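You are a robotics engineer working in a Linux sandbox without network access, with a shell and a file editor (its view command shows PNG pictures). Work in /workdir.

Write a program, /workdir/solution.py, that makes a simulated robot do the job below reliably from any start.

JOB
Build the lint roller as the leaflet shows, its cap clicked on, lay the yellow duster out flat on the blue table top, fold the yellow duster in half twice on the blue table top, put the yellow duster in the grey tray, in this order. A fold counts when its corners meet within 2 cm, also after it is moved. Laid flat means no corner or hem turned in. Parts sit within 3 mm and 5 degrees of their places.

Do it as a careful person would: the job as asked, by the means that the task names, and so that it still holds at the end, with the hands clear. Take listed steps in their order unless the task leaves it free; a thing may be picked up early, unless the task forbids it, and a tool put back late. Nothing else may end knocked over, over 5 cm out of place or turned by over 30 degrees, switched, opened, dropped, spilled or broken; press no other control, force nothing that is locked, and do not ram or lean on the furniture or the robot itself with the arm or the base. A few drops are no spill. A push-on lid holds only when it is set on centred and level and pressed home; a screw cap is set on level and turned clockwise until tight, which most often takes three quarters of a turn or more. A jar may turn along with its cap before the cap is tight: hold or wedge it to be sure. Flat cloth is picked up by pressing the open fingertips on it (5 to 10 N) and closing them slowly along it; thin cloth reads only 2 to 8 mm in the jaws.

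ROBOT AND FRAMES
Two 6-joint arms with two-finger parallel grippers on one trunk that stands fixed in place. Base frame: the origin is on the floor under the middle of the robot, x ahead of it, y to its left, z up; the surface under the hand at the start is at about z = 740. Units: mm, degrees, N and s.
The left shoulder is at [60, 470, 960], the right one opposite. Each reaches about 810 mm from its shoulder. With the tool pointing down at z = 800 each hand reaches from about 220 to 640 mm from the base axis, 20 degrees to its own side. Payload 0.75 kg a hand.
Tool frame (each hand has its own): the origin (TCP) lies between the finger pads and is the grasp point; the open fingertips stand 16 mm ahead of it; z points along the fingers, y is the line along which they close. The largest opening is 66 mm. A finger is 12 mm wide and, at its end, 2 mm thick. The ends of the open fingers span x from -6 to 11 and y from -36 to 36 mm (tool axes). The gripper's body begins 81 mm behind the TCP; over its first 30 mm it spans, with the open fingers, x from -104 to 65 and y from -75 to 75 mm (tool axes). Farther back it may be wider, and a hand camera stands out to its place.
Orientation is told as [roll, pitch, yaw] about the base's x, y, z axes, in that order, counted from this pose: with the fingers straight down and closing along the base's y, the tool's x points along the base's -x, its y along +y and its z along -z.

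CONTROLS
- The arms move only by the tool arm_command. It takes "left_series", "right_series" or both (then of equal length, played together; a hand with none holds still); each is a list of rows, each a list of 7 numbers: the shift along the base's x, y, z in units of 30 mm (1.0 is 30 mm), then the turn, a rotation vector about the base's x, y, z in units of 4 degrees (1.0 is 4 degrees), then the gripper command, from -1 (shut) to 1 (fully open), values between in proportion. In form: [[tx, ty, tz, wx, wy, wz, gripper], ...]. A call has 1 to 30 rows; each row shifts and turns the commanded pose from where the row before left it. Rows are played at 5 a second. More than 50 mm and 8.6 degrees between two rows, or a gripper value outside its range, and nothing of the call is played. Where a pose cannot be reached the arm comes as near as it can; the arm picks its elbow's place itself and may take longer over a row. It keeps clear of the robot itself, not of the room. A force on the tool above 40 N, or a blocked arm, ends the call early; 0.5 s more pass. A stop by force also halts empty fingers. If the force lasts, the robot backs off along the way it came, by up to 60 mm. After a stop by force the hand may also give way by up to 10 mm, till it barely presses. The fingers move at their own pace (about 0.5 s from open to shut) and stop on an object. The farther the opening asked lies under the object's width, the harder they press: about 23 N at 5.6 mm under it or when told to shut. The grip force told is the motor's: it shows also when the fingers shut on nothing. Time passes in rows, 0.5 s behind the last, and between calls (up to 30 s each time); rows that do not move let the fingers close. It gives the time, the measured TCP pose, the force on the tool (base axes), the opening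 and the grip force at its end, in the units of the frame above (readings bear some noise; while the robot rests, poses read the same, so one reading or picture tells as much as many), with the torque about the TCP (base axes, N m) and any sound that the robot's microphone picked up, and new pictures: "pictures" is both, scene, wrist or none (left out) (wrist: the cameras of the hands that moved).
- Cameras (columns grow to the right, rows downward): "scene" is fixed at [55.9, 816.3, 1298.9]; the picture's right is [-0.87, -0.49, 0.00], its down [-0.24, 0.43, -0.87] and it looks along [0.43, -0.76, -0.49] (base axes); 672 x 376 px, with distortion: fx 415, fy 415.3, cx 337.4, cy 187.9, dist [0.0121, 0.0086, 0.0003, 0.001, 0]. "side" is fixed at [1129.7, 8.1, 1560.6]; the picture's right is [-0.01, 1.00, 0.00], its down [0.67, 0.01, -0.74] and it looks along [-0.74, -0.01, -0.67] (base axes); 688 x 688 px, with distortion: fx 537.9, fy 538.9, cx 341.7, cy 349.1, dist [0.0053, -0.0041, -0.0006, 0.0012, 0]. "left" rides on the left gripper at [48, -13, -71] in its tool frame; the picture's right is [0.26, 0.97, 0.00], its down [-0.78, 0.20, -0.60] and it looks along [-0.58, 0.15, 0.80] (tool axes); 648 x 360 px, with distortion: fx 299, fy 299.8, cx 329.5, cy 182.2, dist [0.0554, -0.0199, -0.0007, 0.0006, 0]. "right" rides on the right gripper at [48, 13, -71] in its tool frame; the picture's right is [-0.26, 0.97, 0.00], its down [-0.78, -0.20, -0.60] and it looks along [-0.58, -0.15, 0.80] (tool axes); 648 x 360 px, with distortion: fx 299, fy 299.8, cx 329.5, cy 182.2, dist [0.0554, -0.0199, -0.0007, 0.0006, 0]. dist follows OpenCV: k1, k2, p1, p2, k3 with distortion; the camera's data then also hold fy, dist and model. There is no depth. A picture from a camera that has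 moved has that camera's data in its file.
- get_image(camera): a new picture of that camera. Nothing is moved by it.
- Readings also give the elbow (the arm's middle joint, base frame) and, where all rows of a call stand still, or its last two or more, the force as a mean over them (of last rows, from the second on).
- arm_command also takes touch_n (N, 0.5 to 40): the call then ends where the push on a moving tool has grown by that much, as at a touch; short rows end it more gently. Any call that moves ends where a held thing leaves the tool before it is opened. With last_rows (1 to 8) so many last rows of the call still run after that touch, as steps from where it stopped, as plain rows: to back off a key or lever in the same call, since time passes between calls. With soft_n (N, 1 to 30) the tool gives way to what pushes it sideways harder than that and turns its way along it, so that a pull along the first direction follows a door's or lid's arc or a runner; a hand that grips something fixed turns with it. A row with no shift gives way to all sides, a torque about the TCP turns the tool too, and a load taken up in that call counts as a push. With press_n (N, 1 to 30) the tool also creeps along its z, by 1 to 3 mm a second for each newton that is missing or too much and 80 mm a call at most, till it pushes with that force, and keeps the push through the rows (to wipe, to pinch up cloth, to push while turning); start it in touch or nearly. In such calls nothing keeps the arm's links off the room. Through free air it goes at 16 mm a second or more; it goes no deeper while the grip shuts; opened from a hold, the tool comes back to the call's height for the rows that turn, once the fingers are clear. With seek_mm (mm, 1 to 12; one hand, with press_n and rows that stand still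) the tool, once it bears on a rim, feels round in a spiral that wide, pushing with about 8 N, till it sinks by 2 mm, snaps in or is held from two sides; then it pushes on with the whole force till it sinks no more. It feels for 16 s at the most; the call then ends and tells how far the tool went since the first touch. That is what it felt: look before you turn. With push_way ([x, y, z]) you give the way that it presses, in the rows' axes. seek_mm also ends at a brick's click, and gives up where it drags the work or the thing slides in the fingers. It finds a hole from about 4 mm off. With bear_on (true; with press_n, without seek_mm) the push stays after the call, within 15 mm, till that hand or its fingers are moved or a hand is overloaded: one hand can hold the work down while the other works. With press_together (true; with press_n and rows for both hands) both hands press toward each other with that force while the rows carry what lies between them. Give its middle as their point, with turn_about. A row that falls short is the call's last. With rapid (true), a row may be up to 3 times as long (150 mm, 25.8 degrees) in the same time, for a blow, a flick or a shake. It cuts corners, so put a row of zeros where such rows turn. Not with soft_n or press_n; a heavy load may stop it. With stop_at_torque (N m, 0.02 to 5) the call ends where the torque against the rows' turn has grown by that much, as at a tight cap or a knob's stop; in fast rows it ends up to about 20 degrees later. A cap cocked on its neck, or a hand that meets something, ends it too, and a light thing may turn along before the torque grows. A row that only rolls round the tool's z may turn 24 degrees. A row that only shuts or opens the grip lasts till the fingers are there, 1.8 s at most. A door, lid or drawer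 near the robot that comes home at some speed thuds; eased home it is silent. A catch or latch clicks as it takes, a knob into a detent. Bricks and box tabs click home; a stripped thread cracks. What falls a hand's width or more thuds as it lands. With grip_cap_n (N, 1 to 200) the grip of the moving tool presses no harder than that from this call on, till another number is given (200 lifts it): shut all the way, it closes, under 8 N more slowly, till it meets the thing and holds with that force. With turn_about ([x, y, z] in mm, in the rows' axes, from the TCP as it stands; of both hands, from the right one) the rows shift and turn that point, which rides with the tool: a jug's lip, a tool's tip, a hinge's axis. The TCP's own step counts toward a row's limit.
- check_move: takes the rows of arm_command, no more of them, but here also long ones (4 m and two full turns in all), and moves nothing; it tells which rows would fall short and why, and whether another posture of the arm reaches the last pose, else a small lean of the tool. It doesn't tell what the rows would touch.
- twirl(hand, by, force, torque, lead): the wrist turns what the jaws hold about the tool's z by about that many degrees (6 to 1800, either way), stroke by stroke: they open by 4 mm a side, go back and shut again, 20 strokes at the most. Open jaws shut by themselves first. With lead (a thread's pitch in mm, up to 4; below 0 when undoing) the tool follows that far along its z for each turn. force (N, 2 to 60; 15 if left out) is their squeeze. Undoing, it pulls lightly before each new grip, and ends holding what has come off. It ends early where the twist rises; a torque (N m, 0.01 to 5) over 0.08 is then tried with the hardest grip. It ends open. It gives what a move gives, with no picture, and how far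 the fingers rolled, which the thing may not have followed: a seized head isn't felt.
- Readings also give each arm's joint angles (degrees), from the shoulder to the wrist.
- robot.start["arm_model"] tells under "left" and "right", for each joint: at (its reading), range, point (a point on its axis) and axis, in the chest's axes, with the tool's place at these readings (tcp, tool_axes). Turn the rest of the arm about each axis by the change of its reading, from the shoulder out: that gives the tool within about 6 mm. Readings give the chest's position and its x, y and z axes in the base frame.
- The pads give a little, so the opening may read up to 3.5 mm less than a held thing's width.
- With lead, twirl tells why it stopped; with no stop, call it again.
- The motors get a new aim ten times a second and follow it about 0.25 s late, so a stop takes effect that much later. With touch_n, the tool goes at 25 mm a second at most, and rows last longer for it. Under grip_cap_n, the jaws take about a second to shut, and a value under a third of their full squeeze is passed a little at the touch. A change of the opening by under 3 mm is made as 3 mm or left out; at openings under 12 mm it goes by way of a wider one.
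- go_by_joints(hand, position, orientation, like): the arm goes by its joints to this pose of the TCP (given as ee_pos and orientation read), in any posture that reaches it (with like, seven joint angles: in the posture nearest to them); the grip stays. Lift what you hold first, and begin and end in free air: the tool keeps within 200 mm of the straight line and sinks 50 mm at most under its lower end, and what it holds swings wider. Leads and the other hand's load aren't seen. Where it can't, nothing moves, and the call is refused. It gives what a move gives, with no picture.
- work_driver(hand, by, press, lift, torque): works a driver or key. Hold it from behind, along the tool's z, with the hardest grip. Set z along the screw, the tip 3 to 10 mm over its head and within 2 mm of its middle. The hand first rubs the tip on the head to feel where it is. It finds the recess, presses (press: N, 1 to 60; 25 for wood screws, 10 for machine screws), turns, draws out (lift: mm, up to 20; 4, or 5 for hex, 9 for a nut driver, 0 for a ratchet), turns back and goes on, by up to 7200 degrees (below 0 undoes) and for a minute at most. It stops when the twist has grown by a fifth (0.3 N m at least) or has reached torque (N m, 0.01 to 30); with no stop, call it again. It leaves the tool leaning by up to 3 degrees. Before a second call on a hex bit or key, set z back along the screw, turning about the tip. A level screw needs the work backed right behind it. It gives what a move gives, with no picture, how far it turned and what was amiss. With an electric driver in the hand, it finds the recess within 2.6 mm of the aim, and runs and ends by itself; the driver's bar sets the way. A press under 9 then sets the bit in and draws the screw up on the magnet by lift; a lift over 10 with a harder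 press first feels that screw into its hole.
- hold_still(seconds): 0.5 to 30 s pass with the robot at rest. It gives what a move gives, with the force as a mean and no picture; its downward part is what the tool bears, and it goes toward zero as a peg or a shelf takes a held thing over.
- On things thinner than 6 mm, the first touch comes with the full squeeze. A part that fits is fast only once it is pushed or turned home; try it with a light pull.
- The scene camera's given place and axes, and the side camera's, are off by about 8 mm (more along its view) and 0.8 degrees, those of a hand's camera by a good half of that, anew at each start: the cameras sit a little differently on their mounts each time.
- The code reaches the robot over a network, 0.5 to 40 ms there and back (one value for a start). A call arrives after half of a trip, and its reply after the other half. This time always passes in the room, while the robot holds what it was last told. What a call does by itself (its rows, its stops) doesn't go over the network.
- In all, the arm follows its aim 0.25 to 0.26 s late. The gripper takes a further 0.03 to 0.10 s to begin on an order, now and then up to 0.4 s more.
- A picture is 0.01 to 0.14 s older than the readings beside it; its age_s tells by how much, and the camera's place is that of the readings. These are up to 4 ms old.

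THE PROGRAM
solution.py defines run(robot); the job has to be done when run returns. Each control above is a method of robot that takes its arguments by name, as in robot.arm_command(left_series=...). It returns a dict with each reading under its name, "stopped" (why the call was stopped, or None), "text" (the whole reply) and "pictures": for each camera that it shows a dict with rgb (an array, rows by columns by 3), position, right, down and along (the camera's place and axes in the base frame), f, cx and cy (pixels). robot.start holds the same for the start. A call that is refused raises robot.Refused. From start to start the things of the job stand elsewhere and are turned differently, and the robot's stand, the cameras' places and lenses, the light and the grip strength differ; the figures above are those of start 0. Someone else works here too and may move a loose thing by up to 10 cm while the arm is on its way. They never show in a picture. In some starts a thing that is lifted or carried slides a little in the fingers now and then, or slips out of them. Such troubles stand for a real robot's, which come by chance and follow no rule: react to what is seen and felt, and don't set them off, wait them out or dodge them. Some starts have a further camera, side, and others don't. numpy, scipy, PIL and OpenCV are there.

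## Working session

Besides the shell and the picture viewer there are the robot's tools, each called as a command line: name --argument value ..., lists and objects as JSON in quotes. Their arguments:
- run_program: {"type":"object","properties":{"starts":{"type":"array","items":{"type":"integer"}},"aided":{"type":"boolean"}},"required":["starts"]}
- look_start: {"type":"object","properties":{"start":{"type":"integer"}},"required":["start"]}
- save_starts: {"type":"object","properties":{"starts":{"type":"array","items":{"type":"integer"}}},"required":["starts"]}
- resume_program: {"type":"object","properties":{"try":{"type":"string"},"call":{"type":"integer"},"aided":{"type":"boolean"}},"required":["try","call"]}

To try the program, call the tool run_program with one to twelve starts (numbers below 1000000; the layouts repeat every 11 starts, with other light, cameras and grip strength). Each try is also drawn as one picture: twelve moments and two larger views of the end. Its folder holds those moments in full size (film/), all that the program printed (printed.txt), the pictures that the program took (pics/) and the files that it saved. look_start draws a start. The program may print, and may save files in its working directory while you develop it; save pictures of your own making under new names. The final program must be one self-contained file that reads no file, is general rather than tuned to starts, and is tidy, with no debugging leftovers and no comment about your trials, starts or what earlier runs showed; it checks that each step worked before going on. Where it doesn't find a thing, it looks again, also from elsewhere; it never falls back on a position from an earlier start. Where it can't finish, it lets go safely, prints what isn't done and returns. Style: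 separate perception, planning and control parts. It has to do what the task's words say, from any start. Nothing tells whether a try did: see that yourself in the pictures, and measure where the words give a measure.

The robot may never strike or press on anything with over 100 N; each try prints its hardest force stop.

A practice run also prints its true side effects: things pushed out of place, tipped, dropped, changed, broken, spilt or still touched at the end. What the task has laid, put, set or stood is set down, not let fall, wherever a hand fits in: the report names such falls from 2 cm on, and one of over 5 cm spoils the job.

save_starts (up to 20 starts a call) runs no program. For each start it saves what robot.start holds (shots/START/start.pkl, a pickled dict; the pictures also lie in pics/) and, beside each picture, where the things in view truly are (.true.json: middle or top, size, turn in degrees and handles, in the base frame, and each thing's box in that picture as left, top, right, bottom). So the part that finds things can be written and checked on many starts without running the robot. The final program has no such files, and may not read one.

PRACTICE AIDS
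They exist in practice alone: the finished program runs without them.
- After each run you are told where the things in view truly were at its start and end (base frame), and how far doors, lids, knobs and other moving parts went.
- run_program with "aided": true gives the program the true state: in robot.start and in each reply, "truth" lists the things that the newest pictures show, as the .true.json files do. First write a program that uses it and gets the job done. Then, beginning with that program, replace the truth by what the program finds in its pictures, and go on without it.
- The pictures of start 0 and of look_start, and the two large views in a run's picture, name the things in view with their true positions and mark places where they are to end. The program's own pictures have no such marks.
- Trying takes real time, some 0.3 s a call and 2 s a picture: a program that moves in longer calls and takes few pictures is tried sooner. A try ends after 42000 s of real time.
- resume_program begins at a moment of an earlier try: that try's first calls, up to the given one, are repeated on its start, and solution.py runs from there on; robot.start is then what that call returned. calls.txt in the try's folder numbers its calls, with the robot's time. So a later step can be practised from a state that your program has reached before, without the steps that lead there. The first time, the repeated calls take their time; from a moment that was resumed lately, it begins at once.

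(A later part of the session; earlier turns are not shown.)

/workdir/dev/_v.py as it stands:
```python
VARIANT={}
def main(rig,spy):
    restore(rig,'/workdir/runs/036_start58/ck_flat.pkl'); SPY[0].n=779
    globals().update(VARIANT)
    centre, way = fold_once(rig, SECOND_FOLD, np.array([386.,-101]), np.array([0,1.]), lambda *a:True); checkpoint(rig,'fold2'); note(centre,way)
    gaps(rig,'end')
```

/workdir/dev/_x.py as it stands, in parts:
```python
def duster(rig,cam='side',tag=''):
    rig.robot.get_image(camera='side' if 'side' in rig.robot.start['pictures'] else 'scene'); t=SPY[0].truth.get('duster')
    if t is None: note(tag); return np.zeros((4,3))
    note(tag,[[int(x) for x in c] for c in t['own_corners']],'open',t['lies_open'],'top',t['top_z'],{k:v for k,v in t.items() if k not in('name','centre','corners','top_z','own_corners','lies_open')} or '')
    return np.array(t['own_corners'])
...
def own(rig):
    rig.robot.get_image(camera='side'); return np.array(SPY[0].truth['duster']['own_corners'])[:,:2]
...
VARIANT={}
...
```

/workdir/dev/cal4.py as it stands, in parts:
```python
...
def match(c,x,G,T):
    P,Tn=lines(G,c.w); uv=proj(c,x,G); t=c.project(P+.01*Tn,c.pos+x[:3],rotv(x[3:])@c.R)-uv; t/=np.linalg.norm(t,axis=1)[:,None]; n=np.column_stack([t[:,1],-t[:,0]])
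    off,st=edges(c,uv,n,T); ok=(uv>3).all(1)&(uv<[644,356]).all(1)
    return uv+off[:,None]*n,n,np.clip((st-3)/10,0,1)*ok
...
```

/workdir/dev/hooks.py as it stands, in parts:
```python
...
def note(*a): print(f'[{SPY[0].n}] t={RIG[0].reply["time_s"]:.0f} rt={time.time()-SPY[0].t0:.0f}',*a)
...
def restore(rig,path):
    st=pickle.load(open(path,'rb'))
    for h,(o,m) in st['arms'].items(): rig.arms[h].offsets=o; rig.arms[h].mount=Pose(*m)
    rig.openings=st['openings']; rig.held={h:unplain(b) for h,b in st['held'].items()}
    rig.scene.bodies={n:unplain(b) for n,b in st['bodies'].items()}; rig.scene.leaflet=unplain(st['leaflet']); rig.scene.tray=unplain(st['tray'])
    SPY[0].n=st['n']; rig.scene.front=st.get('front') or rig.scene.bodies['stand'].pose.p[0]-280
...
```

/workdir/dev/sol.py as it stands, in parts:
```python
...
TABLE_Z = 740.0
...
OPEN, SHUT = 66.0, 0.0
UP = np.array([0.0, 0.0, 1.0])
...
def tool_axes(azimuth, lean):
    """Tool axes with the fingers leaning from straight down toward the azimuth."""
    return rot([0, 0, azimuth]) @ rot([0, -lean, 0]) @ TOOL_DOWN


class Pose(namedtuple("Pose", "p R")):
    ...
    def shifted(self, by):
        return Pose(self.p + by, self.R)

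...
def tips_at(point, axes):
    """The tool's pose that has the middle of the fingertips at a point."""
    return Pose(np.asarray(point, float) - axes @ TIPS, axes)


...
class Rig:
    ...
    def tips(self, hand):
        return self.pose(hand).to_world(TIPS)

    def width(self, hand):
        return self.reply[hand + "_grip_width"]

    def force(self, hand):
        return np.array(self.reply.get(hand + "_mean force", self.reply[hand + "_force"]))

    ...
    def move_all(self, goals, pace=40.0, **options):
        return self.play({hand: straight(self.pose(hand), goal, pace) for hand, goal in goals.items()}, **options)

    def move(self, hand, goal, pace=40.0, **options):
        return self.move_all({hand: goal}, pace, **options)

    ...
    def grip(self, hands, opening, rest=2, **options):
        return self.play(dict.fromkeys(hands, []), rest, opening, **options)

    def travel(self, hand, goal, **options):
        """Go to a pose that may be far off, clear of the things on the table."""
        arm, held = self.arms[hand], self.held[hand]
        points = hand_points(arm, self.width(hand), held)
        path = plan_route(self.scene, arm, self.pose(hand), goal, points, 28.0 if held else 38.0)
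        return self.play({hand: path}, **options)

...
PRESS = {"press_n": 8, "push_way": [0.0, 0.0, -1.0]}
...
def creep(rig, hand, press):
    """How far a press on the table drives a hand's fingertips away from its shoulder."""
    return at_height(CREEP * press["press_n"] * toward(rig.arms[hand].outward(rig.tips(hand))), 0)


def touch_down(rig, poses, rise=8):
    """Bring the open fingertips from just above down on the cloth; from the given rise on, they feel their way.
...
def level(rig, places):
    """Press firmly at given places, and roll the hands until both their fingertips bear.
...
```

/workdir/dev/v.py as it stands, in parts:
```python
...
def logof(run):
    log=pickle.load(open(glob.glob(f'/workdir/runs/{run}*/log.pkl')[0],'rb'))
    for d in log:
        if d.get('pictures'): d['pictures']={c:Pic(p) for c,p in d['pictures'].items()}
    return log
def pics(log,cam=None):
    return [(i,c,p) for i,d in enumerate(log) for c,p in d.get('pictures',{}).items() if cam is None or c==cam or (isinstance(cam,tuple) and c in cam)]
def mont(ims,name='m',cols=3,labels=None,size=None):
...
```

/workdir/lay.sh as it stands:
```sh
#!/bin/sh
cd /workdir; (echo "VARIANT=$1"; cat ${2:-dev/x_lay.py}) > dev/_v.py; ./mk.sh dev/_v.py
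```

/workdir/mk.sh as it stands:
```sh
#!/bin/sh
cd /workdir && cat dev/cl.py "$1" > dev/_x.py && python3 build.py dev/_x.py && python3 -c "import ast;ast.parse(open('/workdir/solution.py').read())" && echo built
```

```bash
cd /workdir && cat dev/x_p4.py; echo ------; cat dev/x_g2.py; echo ------; cat dev/x_f2.py; echo -----; cat dev/x_f5.py; echo ----; cat dev/last.py dev/near.py; ls runs | tail -22
```

```text
def main(rig,spy):
    restore(rig,'/workdir/runs/036_start58/ck_flat.pkl'); SPY[0].n=779
    span=lambda: round(line_between(rig).span,1)
    for k,(margins,press,opening,apart) in enumerate(VARIANT):
        c=own(rig); x=(c[0,0]+c[1,0])/2; hem=c[:2,1].mean(); ys=(hem-margins[0],hem-175+margins[1])
        poses={h:tips_at([x,y,TABLE_Z],tool_axes(90*SIDES[h],-13)) for h,y in zip(HANDS,ys)}
        globals()['PINCH_OPENING']=opening; P={**PRESS,'press_n':press}; globals()['FIRM_PRESS']=P
        if k: rig.move_all({h:poses[h].shifted(35*UP) for h in HANDS},25,opening=opening)
        else:
            for h in HANDS: rig.travel(h,poses[h].shifted([0,SIDES[h]*40,45]),opening=opening)
        touch_down(rig,poses); s=[ys[0]-ys[1],span()]; level(rig,HANDS); s.append(span())
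        rig.move_all({h:rig.pose(h).shifted([0,SIDES[h]*apart,0]) for h in HANDS},3,**P); s.append(span()); level(rig,HANDS)
        c0=own(rig); rig.grip(HANDS,None,1,pictures='wrist',**P); rel=lambda: (np.array(SPY[0].truth['duster']['own_corners'])[:,:2]-c0).round().astype(int).tolist()
        rig.grip(HANDS,20,6,gradually=True,pictures='wrist',**P)
        if rig.grip(HANDS,SHUT,6,gradually=True,**P): rig.grip(HANDS,SHUT,4,gradually=True,**P)
        rig.grip(HANDS,SHUT,pictures='wrist'); s.append(span()); note('shut',[rig.width(h) for h in HANDS],rel())
        rig.move_all({h:rig.pose(h).shifted([0,-SIDES[h]*apart,20]) for h in HANDS},5,rest=0); s.append(span())
        rig.move_all({h:rig.pose(h).shifted(45*UP) for h in HANDS},8,pictures='wrist'); s.append(span())
        note('lifted',[rig.width(h) for h in HANDS],rel(),'spans',s)
        if k<len(VARIANT)-1:
            rig.move_all({h:poses[h].shifted(8*UP) for h in HANDS},10); rig.grip(HANDS,SHUT,6,**PRESS)
            rig.grip(HANDS,60,10,gradually=True,**PRESS); rig.move_all({h:rig.pose(h).shifted(45*UP) for h in HANDS},10); note('  after',own(rig).tolist())
------
def main(rig,spy):
    restore(rig,'/workdir/runs/036_start58/ck_flat.pkl'); SPY[0].n=779
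    globals().update(VARIANT)
    centre, way = fold_once(rig, SECOND_FOLD, np.array([386.,-101]), np.array([0,1.]), lambda *a:True); checkpoint(rig,'fold2'); note(centre,way)
    gaps(rig,'end')
------
def find_corner(view, guess, ways):
    edges=[find_edge(view, guess+12*a+16*b, heading(a)) for a,b in (ways,ways[::-1])]
    return None if None in edges else guess+sum((12+e)*a for e,a in zip(edges,ways))
def edge_axes(inward,layers,az,lean): return rot((1.7+1.3*layers)*at_height(toward(heading(inward)-90),0))@tool_axes(az,lean)
def first_fold(rig,V):
    centre=own(rig).mean(0); fold=FIRST_FOLD
    corners = look_at_rectangle(rig, centre, (CLOTH_SIZE, fold.width))
    line = hover_over(rig, middle_line(corners.mean(0), side_along(corners, toward(90)), fold.margin), fold.margin)
    poses = plan_crease(rig.scene, rig.arms, line._replace(centre=line.centre - fold.lead / 2 * toward(line.angle + 90)))
    touch_down(rig, poses); gather(rig, poses); check_hold(rig)
    way=toward(-90); laid=Line(np.array([V['xn']+175,V['yc']-FOLD_TRAIL]),180,line.span); steps=ramp(260)
    line, (back, height) = line_between(rig)._replace(span=line.span - 3), steps[0]
    rig.lead(line.stops(way, [(0, 60), (0, height)]), 15)
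    skew=np.array([-V['skew']/265,0]); way=way-skew
    rig.lead(swing(line, laid._replace(centre=laid.centre + back * way), height), 20, rest=3)
    rig.lead(laid.stops(way, steps[1:]), 15)
    release(rig, HANDS, 20); park(rig)
    return np.array([V['xn']+175,V['yc']])
def second_fold(rig,V,centre):
    corners=look_at_rectangle(rig,centre,(350,175))
    axis=side_along(corners,toward(0)); way=unit(axis); across=toward(heading(way)+90); M=V['margin']; leans=dict(zip(HANDS,V['leans']))
    near=corners[np.argsort(corners@way)[:2]]; near=dict(zip(HANDS,near[np.argsort(-near@across)]))
    def stance(h,c): return tips_at(at_height(c+(FLAP-22)*way-SIDES[h]*M*across,TABLE_Z),edge_axes(way,2,heading(way)-90*SIDES[h],leans[h]))
    for h in HANDS:
        note(h,suits(rig.scene,rig.arms[h],stance(h,near[h])))
        rig.travel(h,backed_off(stance(h,near[h]),42),opening=PINCH_OPENING)
        c=find_corner(rig.look(h),near[h],(way,-SIDES[h]*across)); note('corner',h,near[h],c)
        if c is not None: near[h]=c
    poses={h:stance(h,near[h]) for h in HANDS}
    touch_down(rig,poses,12)
    for h in HANDS: rig.look(h,**PRESS); note('down',h,rig.pose(h).p-poses[h].p)
    gather(rig,poses,22*way)
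    for h in HANDS: rig.look(h); note('shut',h,rig.tips(h),rig.width(h))
    duster(rig,tag='gripped')
    def stops(line,steps,way): return {h:[Pose(at_height(line.end(h)+s*way,TABLE_Z+z),tool_axes(line.inward(h),leans[h])) for s,z in steps] for h in HANDS}
    line=line_between(rig)
    rig.lead(stops(line,[(0,40),(-25,V['H']*.6),(-25,V['H'])],way),12)
    duster(rig,tag='drawn')
    rig.lead(stops(line,[(V['fwd'],145)],way),12)
    c=duster(rig,tag='upright'); note([rig.tips(h) for h in HANDS],[rig.width(h) for h in HANDS])
    views=[rig.look(h) for h in HANDS]
    sil=Silhouette(views,line.centre+[100,-160],line.centre+[400,160],1.0,CLOTH_Z+2); show(sil,'target')
    far=c[np.argsort(c[:,2])[:2],:2].mean(0); note('true far',far)
    ends={'left':far,'right':far-175*across}
    ends={h:sil.tip(unit(way+SIDES[h]*across)) for h in HANDS}; note('seen',ends)
    def goal(): 
        l=line_through(ends); w=toward(l.angle-90); return Line(l.centre-V['short']*w,l.angle,line.span),w
    g,w=goal()
    rig.lead(stops(g,[(-95,118),(-50,78),(-22,40)],w),12)
    duster(rig,tag='hover')
    for h in HANDS:
        c=find_corner(rig.look(h),ends[h],(-w,-SIDES[h]*across)); note('target',h,ends[h],c)
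        if c is not None: ends[h]=c
    g,w=goal()
    rig.lead(stops(g,[(-8,22),(0,V['low'])],w),6)
    duster(rig,tag='landed')
    for h in HANDS: rig.look(h); note(h,rig.tips(h),g.end(h))
    rig.move_all({h:rig.pose(h).shifted(at_height(12*w,0)) for h in HANDS},2.5,rest=0,opening=(SHUT,24))
    duster(rig,tag='opened')
    rig.move_all({h:backed_off(rig.pose(h),80) for h in HANDS},10)
    park(rig)
    return look_at_rectangle(rig,g.centre-60*w,(175,175),CLOTH_Z+6)
def transport(rig,V,corners):
    tray=rig.scene.tray; way=-tray.R[:2,1]
    ends=corners[np.argsort(corners@way)[2:]]; inward=unit(side_along(corners,-way)); az=heading(inward)-90
    pose=tips_at(at_height(ends.mean(0)+(V['flap3']-V['open3']/2)*inward,TABLE_Z),edge_axes(inward,4,az,0))
    note(suits(rig.scene,rig.arms['right'],pose))
    rig.travel('right',pose.shifted(50*UP),opening=PINCH_OPENING)
    touch_down(rig,{'right':pose},16); rig.look('right',**PRESS)
    gather(rig,['right'],22*inward); rig.look('right'); note('w',rig.width('right'))
    duster(rig,tag='scooped')
    a=rig.tips('right')[:2]; b=tray.p[:2]+(87.5-V['flap3']+10)*way; az=heading(way)+90
    rig.lead({'right':[stop(*(a+15*way),TABLE_Z+35,az),stop(*(a+45*way),TABLE_Z+58,az)]},8); rig.look('right'); duster(rig,tag='up')
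    rig.lead({'right':[stop(*(b-110*way),TABLE_Z+58,az)]},12); duster(rig,tag='half')
    rig.lead({'right':[stop(*(b-60*way),TABLE_Z+45,az),stop(*b,TABLE_Z+22,az)]},12); duster(rig,tag='in'); rig.look('right')
    release(rig,['right'],30)
    look_at_rectangle(rig,tray.p[:2],(175,175),TRAY_FLOOR+8)
def main(rig,spy):
    restore(rig,'/workdir/runs/036_start58/ck_flat.pkl')
    V=dict(xn=264,yc=-110,skew=45,margin=16,leans=(36,32),H=170,fwd=30,short=30,low=12,flap3=34,open3=44); V.update(VARIANT)
    transport(rig,V,second_fold(rig,V,first_fold(rig,V)))
-----
def find_corner(view, guess, ways):
    edges=[find_edge(view, guess+12*a+16*b, heading(a)) for a,b in (ways,ways[::-1])]
    return None if None in edges else guess+sum((12+e)*a for e,a in zip(edges,ways))
def edge_axes(inward,layers,az,lean): return rot((1.7+1.3*layers)*at_height(toward(heading(inward)-90),0))@tool_axes(az,lean)
def transport(rig,V,corners):
    tray=rig.scene.tray; way=-tray.R[:2,1]
    ends=corners[np.argsort(corners@way)[2:]]; inward=unit(side_along(corners,-way)); az=heading(inward)-90
    pose=tips_at(at_height(ends.mean(0)+(V['flap3']-V['open3']/2)*inward,TABLE_Z),edge_axes(inward,4,az,0))
    note(suits(rig.scene,rig.arms['right'],pose))
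    rig.travel('right',pose.shifted(50*UP),opening=PINCH_OPENING)
    touch_down(rig,{'right':pose},16); rig.look('right',**PRESS)
    gather(rig,['right'],22*inward); rig.look('right'); note('w',rig.width('right'))
    duster(rig,tag='scooped')
    a=rig.tips('right')[:2]; b=tray.p[:2]+(87.5-V['flap3']+10)*way; az=heading(way)+90
    rig.lead({'right':[stop(*(a+15*way),TABLE_Z+35,az),stop(*(a+45*way),TABLE_Z+58,az)]},8); rig.look('right'); duster(rig,tag='up')
    rig.lead({'right':[stop(*(b-110*way),TABLE_Z+58,az)]},12); duster(rig,tag='half')
    rig.lead({'right':[stop(*(b-60*way),TABLE_Z+45,az),stop(*b,TABLE_Z+22,az)]},12); duster(rig,tag='in'); rig.look('right')
    release(rig,['right'],30)
    look_at_rectangle(rig,tray.p[:2],(175,175),TRAY_FLOOR+8)

def first_fold(rig,V):
    centre=own(rig).mean(0); fold=FIRST_FOLD
    corners = look_at_rectangle(rig, centre, (CLOTH_SIZE, fold.width))
    line = hover_over(rig, middle_line(corners.mean(0), side_along(corners, toward(90)), fold.margin), fold.margin)
    poses = plan_crease(rig.scene, rig.arms, line._replace(centre=line.centre - V['lead'] / 2 * toward(line.angle + 90)))
    touch_down(rig, poses); gather(rig, poses); check_hold(rig)
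    way=toward(180); line=line_between(rig)._replace(span=line.span - 3); steps=ramp(V['ramp'])
    laid=Line(np.array([V['xc']+22,line.centre[1]]),90,line.span)
    rig.lead(line.stops(way, [(0, 60), (0, 200)]), 15); duster(rig,tag='lifted')
    rig.lead(laid.stops(way, steps[:1]), 15, rest=3)
    rig.lead(laid.stops(way, steps[1:]), 15)
    release(rig, HANDS, 20); park(rig)
    return laid.centre-FOLD_TRAIL*way
def second_fold(rig,V,centre):
    corners=look_at_rectangle(rig,centre,(350,175)); h='right'
    way=unit(side_along(corners,toward(90))); out=toward(heading(way)-90); az=heading(out)
    corner=corners[(corners@(out-way)).argmax()]
    stance=lambda c: tips_at(at_height(c+(FLAP-22)*way-V['margin']*out,TABLE_Z),edge_axes(way,2,az,0))
    note(suits(rig.scene,rig.arms[h],stance(corner)))
    rig.travel(h,backed_off(stance(corner),60),opening=PINCH_OPENING)
    c=find_corner(rig.look(h),corner,(way,-out)); note('corner',corner,c)
    if c is not None: corner=c
    touch_down(rig,{h:stance(corner)},12); rig.look(h,**PRESS); note('down',rig.pose(h).p-stance(corner).p)
    gather(rig,[h],22*way); rig.look(h); a=rig.tips(h)[:2]; note('shut',a,rig.width(h)); duster(rig,tag='gripped')
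    margin=(corner-a)@out; flap=(a-corner)@way; note('margin',margin,'flap',flap)
    go=lambda p,steps,pace=12: rig.lead({h:[stop(*(p+s*way),TABLE_Z+z,az) for s,z in steps]},pace)
    go(a,[(0,40),(-V['back']*.6,V['H']*.7),(-V['back'],V['H'])]); duster(rig,tag='drawn')
    go(a,[(55-V['back'],145)]); c=duster(rig,tag='upright')
    far=c[np.argsort(c[:,2])[:2],:2].mean(0)
    v=gaze(rig,'left',[far-20*way-20*out],260,-60); 
    t=find_corner(v[0],far,(-way,-out)) if v else None; note('target',far,t); park(rig,['left'])
    g=far-margin*out-V['short']*way
    go(g,[(-95,118),(-50,78),(-22,40)]); duster(rig,tag='hover'); note('own',find_corner(rig.look(h),far,(-way,-out)))
    go(g,[(-8,22),(0,V['low'])],6); duster(rig,tag='landed'); rig.look(h); note(rig.tips(h),g)
    rig.move(h,rig.pose(h).shifted(at_height(12*way,0)),2.5,rest=0,opening=(SHUT,24))
    rig.move(h,backed_off(rig.pose(h),80),10)
    return look_at_rectangle(rig,far-87*way-87*out,(175,175),CLOTH_Z+6)
def main(rig,spy):
    restore(rig,'/workdir/runs/036_start58/ck_flat.pkl')
    V=dict(xc=295,ramp=240,lead=7,margin=55,back=70,H=170,short=30,low=14,flap3=34,open3=44); V.update(VARIANT)
    transport(rig,V,second_fold(rig,V,first_fold(rig,V)))
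----
import sys,re,glob; sys.path.insert(0,'/workdir/dev')
from v import *
run=sorted(glob.glob('/workdir/runs/*'))[-1].split('/')[-1]
print(re.sub(r' t=\d+ rt=\d+','',''.join(l[:210].rstrip()+'\n' for l in open(f'/workdir/runs/{run}/out.txt') if not re.match('(left|right)(_|$)',l))))
log=logof(run); kinds=sys.argv[1].split(',') if len(sys.argv)>1 else ['left','right']
ims=[];lab=[]
for k in kinds:
    for i,c,p in pics(log,k):
        if log[i]['tag'].startswith('main') and 'gaze' not in log[i]['tag']:
            im=np.asarray(p['rgb']); im=im[::-1,::-1][40:300,150:490] if c in('left','right') else im[170:430,130:470] if c=='side' else im[60:320,150:490]
            ims.append(cv2.resize(im,(300,230),interpolation=cv2.INTER_AREA)); lab.append(f'{log[i]["n"]}{c[0]}')
if ims: mont([cv2.resize(i,(250,192),interpolation=cv2.INTER_AREA) for i in ims],cols=6,labels=lab)
import sys,re,glob; sys.path.insert(0,'/workdir/dev')
from v import *
run=sorted(glob.glob('/workdir/runs/*'))[-1].split('/')[-1]
print(re.sub(r' t=\d+ rt=\d+|np.float64','',''.join(l[:230].rstrip()+'\n' for l in open(f'/workdir/runs/{run}/out.txt') if not re.match('(left|right)(_|$)',l))))
log=logof(run); ims=[]; lab=[]
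for k in sys.argv[1].split(','):
    for i,c,p in pics(log,k):
        if 'gaze' not in log[i]['tag'] and log[i]['tag'].startswith('main'):
            im=np.asarray(p['rgb'])[::-1,::-1][110:350,170:482]; ims.append((255*(im/255.)**0.6).astype(np.uint8)); lab.append(f'{log[i]["n"]}{c[0]}')
mont(ims,cols=int(sys.argv[2]) if len(sys.argv)>2 else 5,labels=lab,size=(312,240))
036_start62
036_start63
037_start58
038_start58
039_start58
040_start58
041_start58
042_start58
043_start58
044_start58
045_start58
046_start58
047_start58
048_start58
049_start58
050_start58
051_start58
052_start58
053_start58
054_start58
055_start58
056_start58
```

```bash
cd /workdir && cat > dev/x_q1.py <<'EOF'
def main(rig,spy):
    restore(rig,'/workdir/runs/036_start58/ck_flat.pkl'); SPY[0].n=779
    h='right'; snap=lambda: rig.robot.get_image(camera='left')
    for k,(dx,margin,press,opening,mode) in enumerate(VARIANT):
        c=own(rig); x=(c[0,0]+c[1,0])/2+dx; hem=c[:,1].mean()
        pose=tips_at([x,hem-margin,TABLE_Z],tool_axes(-90,0)); eye=tips_at([x+8,hem+48,TABLE_Z+14],tool_axes(-90,50))
        globals()['PINCH_OPENING']=opening; P={**PRESS,'press_n':press}; globals()['FIRM_PRESS']=P
        if k: rig.move_all({h:pose.shifted(35*UP),'left':eye},25,opening=opening); rig.grip(['left'],OPEN)
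        else:
            rig.travel(h,pose.shifted([0,0,45]),opening=opening); rig.travel('left',eye.shifted([0,40,60]),opening=OPEN); rig.move('left',eye,10)
        level(rig,touch_down(rig,{h:pose}))
        c0=own(rig); rel=lambda: (own(rig)-c0).round().astype(int)[:,0].tolist()
        note('TRIAL',dx,margin,press,opening,mode,rig.tips(h),'hem',hem)
        for o in (24,15):
            rig.grip([h],o,max(2,int((rig.width(h)-o)/3.6)),gradually=True,**P); snap(); note(' open',rig.width(h),rel(),rig.tips(h),rig.force(h))
        if mode=='drop':
            rig.move(h,rig.pose(h).shifted(6*UP+creep(rig,h,P)),3); snap(); note(' unloaded',rig.width(h),rel(),rig.tips(h),rig.force(h)); P={}
        else:
            rig.grip([h],9,2,gradually=True,**P); snap(); note(' open',rig.width(h),rel(),rig.tips(h),rig.force(h))
        rig.grip([h],SHUT,3,gradually=True,**P); rig.grip([h],SHUT,2); snap(); note(' shut',rig.width(h),rel(),rig.tips(h),rig.force(h))
        rig.move(h,rig.pose(h).shifted(22*UP),7); snap(); note(' up',rig.width(h),rel(),rig.tips(h))
        rig.move(h,rig.pose(h).shifted(25*UP),7); snap(); note(' up',rig.width(h),rel(),rig.tips(h))
        if k<len(VARIANT)-1:
            rig.move(h,pose.shifted(8*UP),10); rig.grip([h],SHUT,6,**PRESS)
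            rig.grip([h],min(opening+14,66),10,gradually=True,**PRESS); rig.move(h,rig.pose(h).shifted(45*UP),10); note('  after',own(rig).tolist())
EOF
cat > dev/side.py <<'EOF'
import sys,re,glob; sys.path.insert(0,'/workdir/dev')
from v import *
run=sorted(glob.glob('/workdir/runs/*'))[-1].split('/')[-1]
print(re.sub(r' t=\d+ rt=\d+|np.float64','',''.join(l[:230].rstrip()+'\n' for l in open(f'/workdir/runs/{run}/out.txt') if not re.match('(left|right)(_|$)',l))))
log=logof(run); ims=[]; lab=[]
r0,r1,c0,c1=eval(sys.argv[3]) if len(sys.argv)>3 else (0,360,84,564)
for i,c,p in pics(log,sys.argv[1]):
    if log[i]['call']=='get_image':
        im=np.asarray(p['rgb'])[::-1,::-1][r0:r1,c0:c1]; ims.append((255*(im/255.)**0.6).astype(np.uint8)); lab.append(f'{log[i]["n"]}{c[0]}')
cols=int(sys.argv[2]); w=1560//cols
mont(ims,cols=cols,labels=lab,size=(w,w*(r1-r0)//(c1-c0)))
EOF
cat dev/v.py; ./lay.sh "[(0,32,14,44,'plain'),(-45,32,14,44,'drop'),(45,32,14,60,'plain')]" dev/x_q1.py
```

```text
import pickle,cv2,numpy as np,glob,sys
class Pic(dict):
    def __getitem__(s,k):
        v=dict.__getitem__(s,k)
        return cv2.imdecode(v,1) if k=='rgb' and np.ndim(v)<3 else v
def logof(run):
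    log=pickle.load(open(glob.glob(f'/workdir/runs/{run}*/log.pkl')[0],'rb'))
    for d in log:
        if d.get('pictures'): d['pictures']={c:Pic(p) for c,p in d['pictures'].items()}
    return log
def pics(log,cam=None):
    return [(i,c,p) for i,d in enumerate(log) for c,p in d.get('pictures',{}).items() if cam is None or c==cam or (isinstance(cam,tuple) and c in cam)]
def mont(ims,name='m',cols=3,labels=None,size=None):
    ims=[np.ascontiguousarray(i).copy() for i in ims]
    if size is None: size=(ims[0].shape[1],ims[0].shape[0])
    ims=[cv2.resize(i,size,interpolation=cv2.INTER_AREA if i.shape[1]>size[0] else cv2.INTER_CUBIC) for i in ims]
    ims=[np.dstack([i]*3) if i.ndim==2 else i for i in ims]
    if labels is not None:
        for i,l in zip(ims,labels): cv2.putText(i,str(l),(5,20),0,0.6,(255,0,0),2)
    while len(ims)%cols: ims.append(np.zeros_like(ims[0]))
    m=np.vstack([np.hstack(ims[i:i+cols]) for i in range(0,len(ims),cols)])
    cv2.imwrite(f'/workdir/view/{name}.png',m[...,::-1])
def view_of(d,h):
    import sol
    a=sol.Arm(h); a.offsets=d['arms'][h][0]; a.mount=sol.Pose(*d['arms'][h][1])
    return sol.View(a,d['pictures'][h],d)
def draw(v,bodies,scale=3,crop=None,others=(),flats=False):
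    import sol
    im=cv2.resize(v.rgb,None,fx=scale,fy=scale,interpolation=cv2.INTER_CUBIC)
    im=(255*(im/255.)**0.7).astype(np.uint8)
    for b,c in zip(bodies,[(255,0,0),(0,255,0),(0,0,255),(255,255,0),(255,0,255)]):
        p,_=sol.outline(v,b,others,flats)
        for u in v.project(b.pose.to_world(p)): cv2.circle(im,tuple(int(x) for x in (u+.5)*scale),1,c,-1)
    im=im[::-1,::-1]
    if crop: im=im[crop[1]*scale:crop[3]*scale,crop[0]*scale:crop[2]*scale]
    return im
def ck(path):
    import sol
    st=pickle.load(open('/workdir/runs/'+path,'rb'))
    f=lambda x:(sol.Body(x[1],sol.Pose(*x[2])) if x[0]=='B' else sol.Pose(*x[1])) if isinstance(x,tuple) else x
    st['held']={h:f(b) for h,b in st['held'].items()}; st['bodies']={h:f(b) for h,b in st['bodies'].items()}; st['leaflet']=f(st['leaflet']); st['tray']=f(st['tray'])
    return st
np.set_printoptions(suppress=True,linewidth=200,precision=1)
def scatter(x,y,c,xr,yr,size=(760,170),step=None):
    im=np.full((size[1],size[0],3),255,np.uint8)
    f=lambda a,b:(int((a-xr[0])/(xr[1]-xr[0])*size[0]),int((yr[1]-b)/(yr[1]-yr[0])*size[1]))
    if step:
        for g in np.arange(np.ceil(yr[0]/step)*step,yr[1],step): cv2.line(im,f(xr[0],g),f(xr[1],g),(215,215,215)); cv2.putText(im,f'{g:.1f}',f(xr[0],g),0,.35,(0,0,0))
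    for a,b,k in zip(x,y,c): cv2.circle(im,f(a,b),2,{'r':(255,0,0),'b':(0,0,255),'k':(0,0,0),'g':(0,160,0)}[k],-1)
    im[0]=0; im[:,0]=0
    return im
def film(runs,cams=('side',),after=32,cols=4,size=(380,320),crop=(130,250,510,570),sel=None):
    ims=[];lab=[]
    for r in runs:
        log=logof(r); P=[(log[i]['n'],c,p) for i,c,p in pics(log,cams) if log[i]['n']>after]
        if sel is not None: P=[P[k] for k in sel if -len(P)<=k<len(P)]
        for n,c,p in P:
            im=np.asarray(p['rgb'])
            if c=='side': im=im[crop[1]:crop[3],crop[0]:crop[2]]
            elif c!='scene': im=im[::-1,::-1]
            ims.append(cv2.resize(im,size,interpolation=cv2.INTER_AREA)); lab.append(f'{r.split("start")[-1]}:{n}{c[0]}')
        while len(runs)>1 and len(ims)%cols: ims.append(np.zeros_like(ims[0])); lab.append('')
    mont(ims,cols=cols,labels=lab)
def sils(run,cols=5,size=(300,300),sel=None):
    fs=sorted(glob.glob(f'/workdir/runs/{run}/sil_*.png'),key=lambda f:int(f.split('sil_')[1].split('_')[0]))
    if sel is not None: fs=[f for f in fs if sel(int(f.split('sil_')[1].split('_')[0]),f)]
    return [cv2.resize(cv2.imread(f)[...,::-1],size,interpolation=cv2.INTER_AREA) for f in fs],[run.split('start')[-1]+':'+f.split('sil_')[1][:-4] for f in fs]
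def side(run,ns=None,size=(300,300),after=33):
    log=logof(run); P=[(log[i]['n'],p) for i,c,p in pics(log,'side') if (log[i]['n'] in ns if ns else log[i]['n']>after)]
    return [cv2.resize(np.asarray(p['rgb'])[80:560,100:580],size,interpolation=cv2.INTER_AREA) for n,p in P],[f'{run.split("start")[-1]}:{n}' for n,p in P]
def cat(*parts,cols=5,name='m'): mont(sum((p[0] for p in parts),[]),name,cols,sum((p[1] for p in parts),[]))
def wrist(run,ns=None,size=(300,230),tag=None,crop=(150,40,490,300)):
    log=logof(run); P=[(log[i]['n'],c,p) for i,c,p in pics(log,('left','right')) if (log[i]['n'] in ns if ns else tag in log[i]['tag'])]
    return [cv2.resize(np.asarray(p['rgb'])[::-1,::-1][crop[1]:crop[3],crop[0]:crop[2]],size,interpolation=cv2.INTER_AREA) for n,c,p in P],[f'{run.split("start")[-1]}:{n}{c[0]}' for n,c,p in P]
import re
def sil_at(run,pat,size=(300,300),kind='over'):
    ns=[(int(re.match(r'\[(\d+)',l).group(1)),l) for l in open(f'/workdir/runs/{run}/out.txt') if re.search(pat,l) and l[0]=='[']
    fs={int(f.split('sil_')[1].split('_')[0]):f for f in glob.glob(f'/workdir/runs/{run}/sil_*.png')}
    ims=[];lab=[]
    for n,l in ns:
        k=max(x for x in fs if x<=n); ims.append(cv2.resize(cv2.imread(fs[k])[...,::-1],size,interpolation=cv2.INTER_AREA)); lab.append(f'{run.split("start")[-1]}:{n} '+' '.join(l.split()[-2:])[:9]*('hem' in pat))
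    return ims,lab
built
```

resume_program --try "049_start58" --call 779 --aided true

```text
start 58: the program ran to its end; ended at 1301 s after 108 calls; force stops 0; side effects: lr cover is still touched; lr duster is still touched; picture: runs/057_start58/film.png
truly, at the start (base frame, mm): roller drum middle [322.0, 168.0, 784.0], turned -48.0 degrees; bearing ring middle [306.0, 338.0, 746.0], turned -147.0 degrees; fresh lint roll middle [402.0, 222.0, 790.0], turned 15.0 degrees; roller cover middle [610.0, 371.0, 802.0], turned -35.0 degrees; roller end cap middle [212.0, 192.0, 749.0], turned 137.0 degrees; yellow duster middle [517.0, -117.0, 762.0], its own corners [[605.0, -31.0, 768.0], [506.0, -91.0, 741.0], [398.0, -151.0, 741.0], [585.0, -128.0, 768.0]], 20% lying open; blue table top top [560.0, -45.0, 740.0], turned -90.0 degrees; tray top [390.0, -390.0, 744.0], turned -90.0 degrees; lint roller handle middle [490.0, 225.0, 849.0], turned -90.0 degrees
truly, at the end (base frame, mm): roller cover middle [492.0, 225.0, 903.0], turned 17.0 degrees; yellow duster middle [384.0, -68.0, 746.0], its own corners [[242.0, 44.0, 744.0], [480.0, 15.0, 744.0], [519.0, 19.0, 743.0], [247.0, 35.0, 741.0]], 44% lying open; blue table top top [560.0, -45.0, 740.0], turned -90.0 degrees; tray top [390.0, -390.0, 744.0], turned -90.0 degrees; lint roller handle middle [490.0, 225.0, 849.0], turned -90.0 degrees; grey tray middle [390.0, -390.0, 755.0], turned -90.0 degrees; leaflet middle [764.0, 308.0, 873.0], turned -91.0 degrees
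```

```bash
cd /workdir && python3 dev/side.py left 6
```

```text
[793] level right 0.9:-42:4 0.4:-22:4 0.3:-20:4 -0.3:19:4 0.1:-20:3 0.1:-21:1
[794] TRIAL 0 32 14 44 plain [386.  -40.5 742.1] hem -8.0
  [795] main/grip/play stop: stopped in row 5 (right hand): the held thing left the tool; the commanded pose is now the measured one | sound: None
[797]  open 24.4 [13, -17, -16, 14] [384.6 -42.9 743. ] [ 3.3  5.4 16.1]
[800]  open 14.2 [23, -13, -9, 21] [389.4 -35.1 742.6] [-4.6 -6.3 15.9]
[803]  open 8.2 [29, -15, -11, 26] [390.1 -34.4 742.6] [-4.  -5.1 14.9]
[807]  shut 2.0 [29, -31, -16, 26] [391.2 -33.8 742.8] [-2.7 -3.3 15.1]
[810]  up 2.0 [29, -37, -21, 26] [386.8 -39.7 743.4]
[813]  up 2.0 [28, -43, -25, 25] [384.5 -42.6 759.6]
[818]   after [[228.0, 29.0], [539.0, 8.0], [566.0, -6.0], [233.0, 22.0]]
[831] level right 1.3:-39:9 0.8:-18:6 0.3:-5:3 0.3:-5:2
[832] TRIAL -45 32 14 44 drop [338.4 -19.  742.8] hem 13.25
[835]  open 22.4 [13, -1, 0, 16] [339.6 -21.3 742.9] [ 2.   4.6 15.8]
[838]  open 15.2 [17, -2, -2, 20] [339.  -22.7 742.8] [-0.6  0.  15. ]
[841]  unloaded 14.5 [19, -2, -1, 22] [341.8 -19.5 742.6] [-5.  -7.9 18.2]
[845]  shut 8.2 [24, -2, -1, 26] [343.9 -18.9 742.7] [ 0.6  1.2 17.2]
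[848]  up 8.2 [21, -2, -1, 22] [339.  -27.  743.9]
[851]  up 8.2 [25, -3, -3, 23] [336.6 -30.5 765.1]
[856]   after [[220.0, 32.0], [540.0, 9.0], [565.0, -5.0], [224.0, 23.0]]
[867] level right 1.0:-59:6 1.1:-48:6 0.8:-40:5 0.1:12:2
[868] TRIAL 45 32 14 60 plain [425.9 -18.3 742.7] hem 14.75
[871]  open 22.8 [13, -27, -23, 14] [425.3 -19.4 742.5] [ 0.2 -0.5 15.3]
[874]  open 14.2 [18, -32, -29, 19] [425.1 -19.7 742.5] [-2.7 -3.5 15.3]
[877]  open 9.9 [18, -34, -29, 20] [425.6 -19.7 742.7] [ 2.2  2.2 15.6]
[881]  shut 8.9 [18, -36, -29, 20] [425.  -19.9 742.6] [ 3.8  4.5 16.6]
[884]  up 7.3 [19, -48, -33, 20] [420.2 -25.7 744.4]
[887]  up 4.0 [19, -64, -49, 20] [417.  -30.9 756.8]
```

View /workdir/view/m.png

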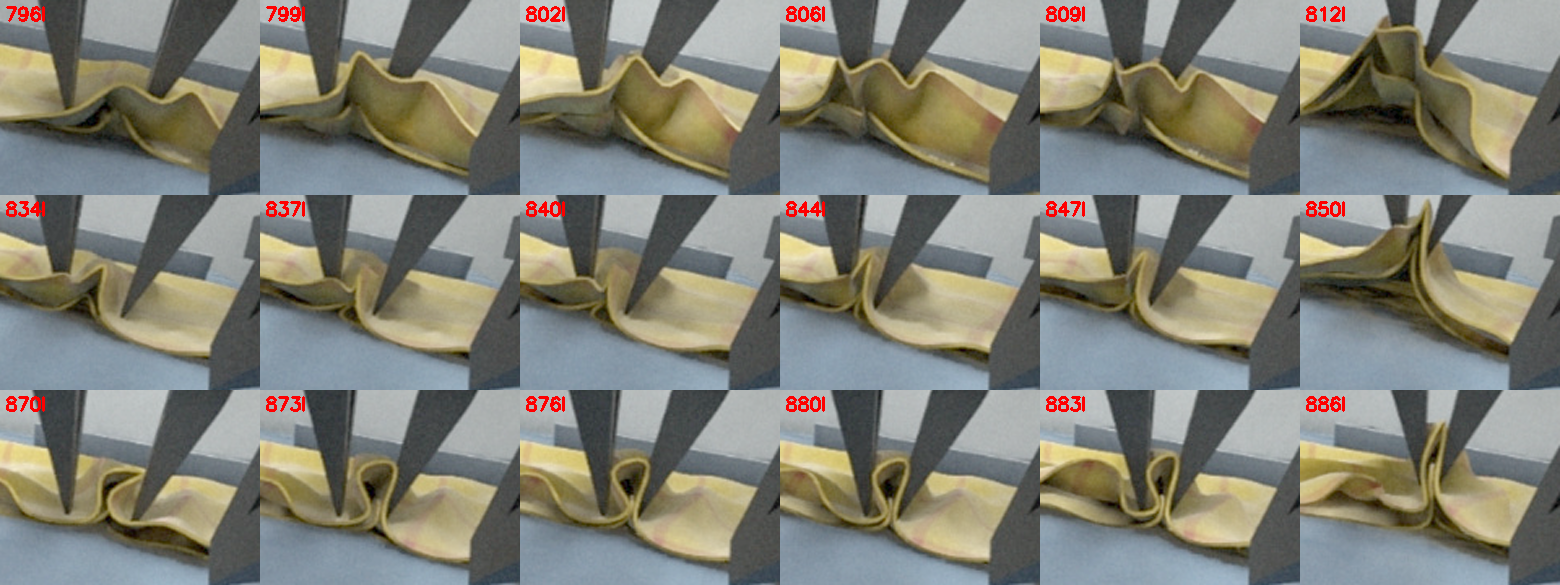

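```bash
cd /workdir && python3 dev/side.py left 6 "(140,260,290,450)" >/dev/null
```

```text
(no output)
```

View /workdir/view/m.png

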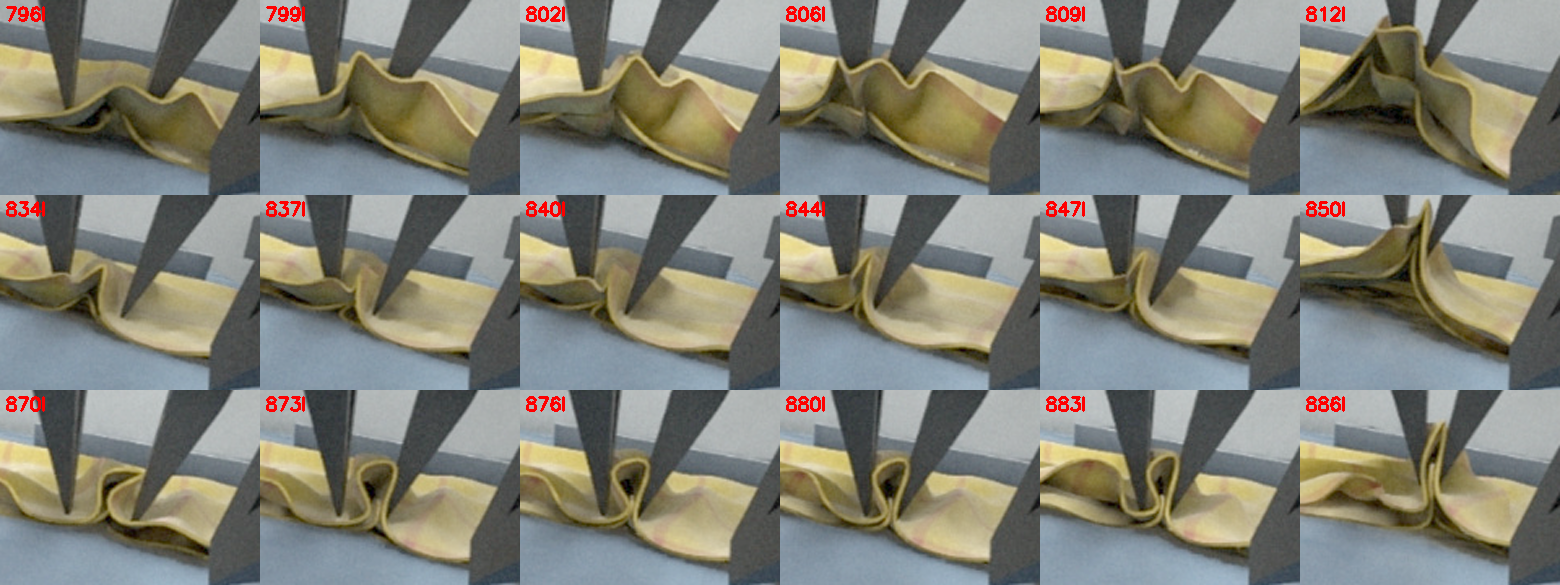

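```bash
cd /workdir && for r in 039 040; do echo == $r; grep -vE '^(left|right)' runs/${r}_start58/out.txt | sed -E 's/ t=[0-9]+ rt=[0-9]+//; s/np.float64//g' | cut -c1-220; done; cat > dev/t50.py <<'EOF'
import sys; sys.path.insert(0,'/workdir/dev')
from v import *
ims=[];lab=[]
for run,after in (('040_start58',745),('039_start58',745)):
    log=logof(run)
    P=[(log[i]['n'],c,p) for i,c,p in pics(log,'side') if log[i]['n']>after][:6]
    for n,c,p in P:
        ims.append(cv2.resize(np.asarray(p['rgb'])[190:400,170:420],(260,218),interpolation=cv2.INTER_CUBIC)); lab.append(f'{run[:3]}:{n}')
    P=[(log[i]['n'],c,p) for i,c,p in pics(log,'right') if log[i]['n']>after][:6]
    for n,c,p in P:
        ims.append(cv2.resize((255*(np.asarray(p['rgb'])[::-1,::-1][20:340,130:510]/255.)**.7).astype(np.uint8),(260,218),interpolation=cv2.INTER_AREA)); lab.append(f'{run[:3]}:{n}r')
mont(ims,cols=6,labels=lab)
EOF
python3 dev/t50.py
```

```text
== 039
[711] RECT (350.0, 350.0) sides [348.8 351.8 354.6 357.1] faults [2.7 4.4] [[582, 126, 746], [574, -223, 743], [222, -223, 741], [229, 133, 741]] open 1.0 top 749.0 
[711] GAPS [349.1 352.  353.1 356.1 495.7 501.4]
[713] hover left -12.5 -6.5 0.120
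[715] hover right -16.0 4.0 0.124
[738] RECT (350, 175) sides [356.3 178.  360.6 174. ] faults [10.7  7. ] [[260, -20, 744], [613, -13, 743], [623, -27, 743], [265, -26, 741]] open 0.5 top 761.0 
[738] GAPS [  8.4  17.2 348.2 353.1 358.  363.1]
[738] left False
[740] corner left [259.9 -20.2] [257.9 -27.7]
[740] right False
[743] corner right [ 260.6 -194.2] [ 263.  -183.1]
[753] down left [ 2.9 -1.   6.6]
[754] down right [-3.9 -4.8  5. ]
[757] shut left [285.7 -49.9 746.7] 2.0
[758] shut right [ 291.5 -162.9  745.3] 2.3
[759] gripped [[288, -44, 765], [606, -11, 743], [615, -25, 743], [289, -37, 750]] open 0.47 top 765.0 
[761] drawn [[266, -38, 910], [512, -11, 743], [523, -25, 744], [266, -31, 895]] open 0.39 top 913.0 
[763] upright [[322, -44, 909], [512, -12, 743], [523, -26, 743], [321, -38, 894]] open 0.32 top 909.0 
[763] [array([317.9, -48.8, 890.6]), array([ 321.5, -164.2,  883.9])] [2.0, 2.3]
[765] true far [517.5 -19. ]
[765] seen {'left': array([507.7, -18.4]), 'right': array([ 539.7, -207.4])}
[767] hover [[464, -61, 794], [512, -11, 743], [523, -25, 743], [463, -55, 779]] open 0.26 top 794.0 
[768] target left [507.7 -18.4] None
[769] target right [ 539.7 -207.4] None
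[771] landed [[486, -59, 772], [510, -5, 743], [523, -19, 742], [485, -52, 757]] open 0.26 top 772.0 
[772] left [482.5 -63.9 753.6] [484.6 -62.2]
[773] right [ 503.5 -172.5  751.9] [ 503.5 -173.7]
[775] opened [[510, -50, 780], [510, -4, 743], [523, -19, 742], [491, -48, 753]] open 0.26 top 780.0 
[783] RECT (175, 175) sides [166.8 185.3 176.6 173.9] faults [11.3  8.1] [[514, -50, 778], [509, -3, 743], [522, -18, 743], [490, -42, 749]] open 0.26 top 778.0 
[783] GAPS [19.8 38.5 40.4 43.8 48.1 58.8]
[783] True
[792] w 3.6
[793] scooped [[517, -43, 775], [502, 3, 743], [516, -11, 742], [489, -37, 754]] open 0.24 top 777.0 
[796] up [[524, -98, 771], [511, -52, 743], [524, -67, 742], [494, -90, 753]] open 0.23 top 811.0 
[798] half [[496, -228, 741], [475, -198, 743], [486, -214, 742], [455, -220, 752]] open 0.23 top 830.0 
[800] in [[489, -315, 745], [465, -291, 747], [476, -304, 747], [446, -317, 762]] open 0.25 top 792.0 
[808] RECT (175, 175) sides [163.7 182.7 202.3 176.1] faults [27.2 16.4] [[489, -315, 745], [465, -290, 747], [476, -304, 747], [447, -317, 762]] open 0.26 top 781.0 
[808] GAPS [17.1 17.8 34.7 35.1 35.7 45.4]
Traceback (most recent call last):
  File "solution.py", line 2396, in run
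    try: main(rig,spy)
         ~~~~^^^^^^^^^
  File "solution.py", line 2508, in main
    transport(rig,V,second_fold(rig,V,first_fold(rig,V)))
    ~~~~~~~~~^^^^^^^^^^^^^^^^^^^^^^^^^^^^^^^^^^^^^^^^^^^^
  File "solution.py", line 2504, in transport
    look_at_rectangle(rig,tray.p[:2],(175,175),TRAY_FLOOR+8)
    ~~~~~~~~~~~~~~~~~^^^^^^^^^^^^^^^^^^^^^^^^^^^^^^^^^^^^^^^
  File "solution.py", line 2157, in look_at_rectangle
    raise Setback("the duster doesn't lie as it should")
<run_path>.Setback: the duster doesn't lie as it should
== 040
[711] RECT (350.0, 350.0) sides [348.9 351.2 354.4 357.8] faults [1.9 4.2] [[582, 126, 746], [574, -223, 743], [222, -223, 741], [229, 133, 741]] open 1.0 top 749.0 
[711] GAPS [349.1 352.  353.1 356.1 495.7 501.4]
[713] hover left -12.5 -6.5 0.120
[715] hover right -16.5 3.5 0.129
[724] lifted [[426, 128, 763], [412, -222, 766], [411, -225, 765], [414, 131, 762]] open 0.07 top 942.0 
[737] RECT (350, 175) sides [170.7 356.5 174.7 358.2] faults [17.7  6.2] [[477, 125, 746], [471, -226, 744], [467, -230, 743], [466, 127, 742]] open 0.5 top 756.0 
[737] GAPS [  5.7  11.9 351.1 353.  355.2 357. ]
[737] False
[739] corner [ 467.7 -232.8] [ 464.6 -235.7]
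[746] down [2.7 1.4 2.2]
[749] shut [ 415.7 -204.7] 2.6
[750] gripped [[478, 118, 746], [456, -222, 756], [455, -216, 741], [467, 120, 742]] open 0.48 top 768.0 
[750] margin 49.66893037008759 flap 29.67887766020412
[752] drawn [[513, -25, 746], [448, -290, 905], [442, -283, 890], [503, -23, 742]] open 0.36 top 914.0 
[754] upright [[513, -25, 746], [452, -241, 895], [449, -231, 875], [503, -23, 742]] open 0.32 top 900.0 
[756] target [508. -24.] [511.9 -27.6]
[759] hover [[513, -19, 746], [488, -95, 793], [493, -88, 770], [502, -17, 742]] open 0.26 top 794.0 
[760] own None
[762] landed [[507, -7, 748], [490, -68, 774], [494, -65, 749], [496, -6, 742]] open 0.26 top 776.0 
[763] [459.2 -52.8 755. ] [457.6 -52.7]
[770] RECT (175, 175) sides [175.4 176.8 184.  169.2] faults [9.9 7.2] [[507, -5, 746], [509, -6, 761], [504, -24, 757], [496, -5, 742]] open 0.26 top 776.0 
[770] GAPS [11.7 15.2 19.1 22.2 23.  25.5]
[770] True
[779] w 6.6
[780] scooped [[511, 3, 745], [516, 0, 758], [511, -18, 756], [501, 3, 741]] open 0.24 top 776.0 
[783] up [[506, -56, 744], [511, -59, 757], [504, -78, 756], [496, -55, 741]] open 0.23 top 806.0 
[785] half [[469, -204, 743], [472, -203, 746], [466, -221, 752], [459, -203, 741]] open 0.22 top 828.0 
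[787] in [[460, -295, 748], [467, -298, 756], [460, -319, 756], [451, -296, 745]] open 0.24 top 786.0 
[795] RECT (175, 175) sides [173.3 181.4 186.2 165.8] faults [9.3 6.1] [[460, -299, 748], [467, -301, 756], [461, -322, 756], [451, -300, 746]] open 0.26 top 776.0 
[795] GAPS [ 9.3 10.8 18.9 21.8 24.4 26.2]
```

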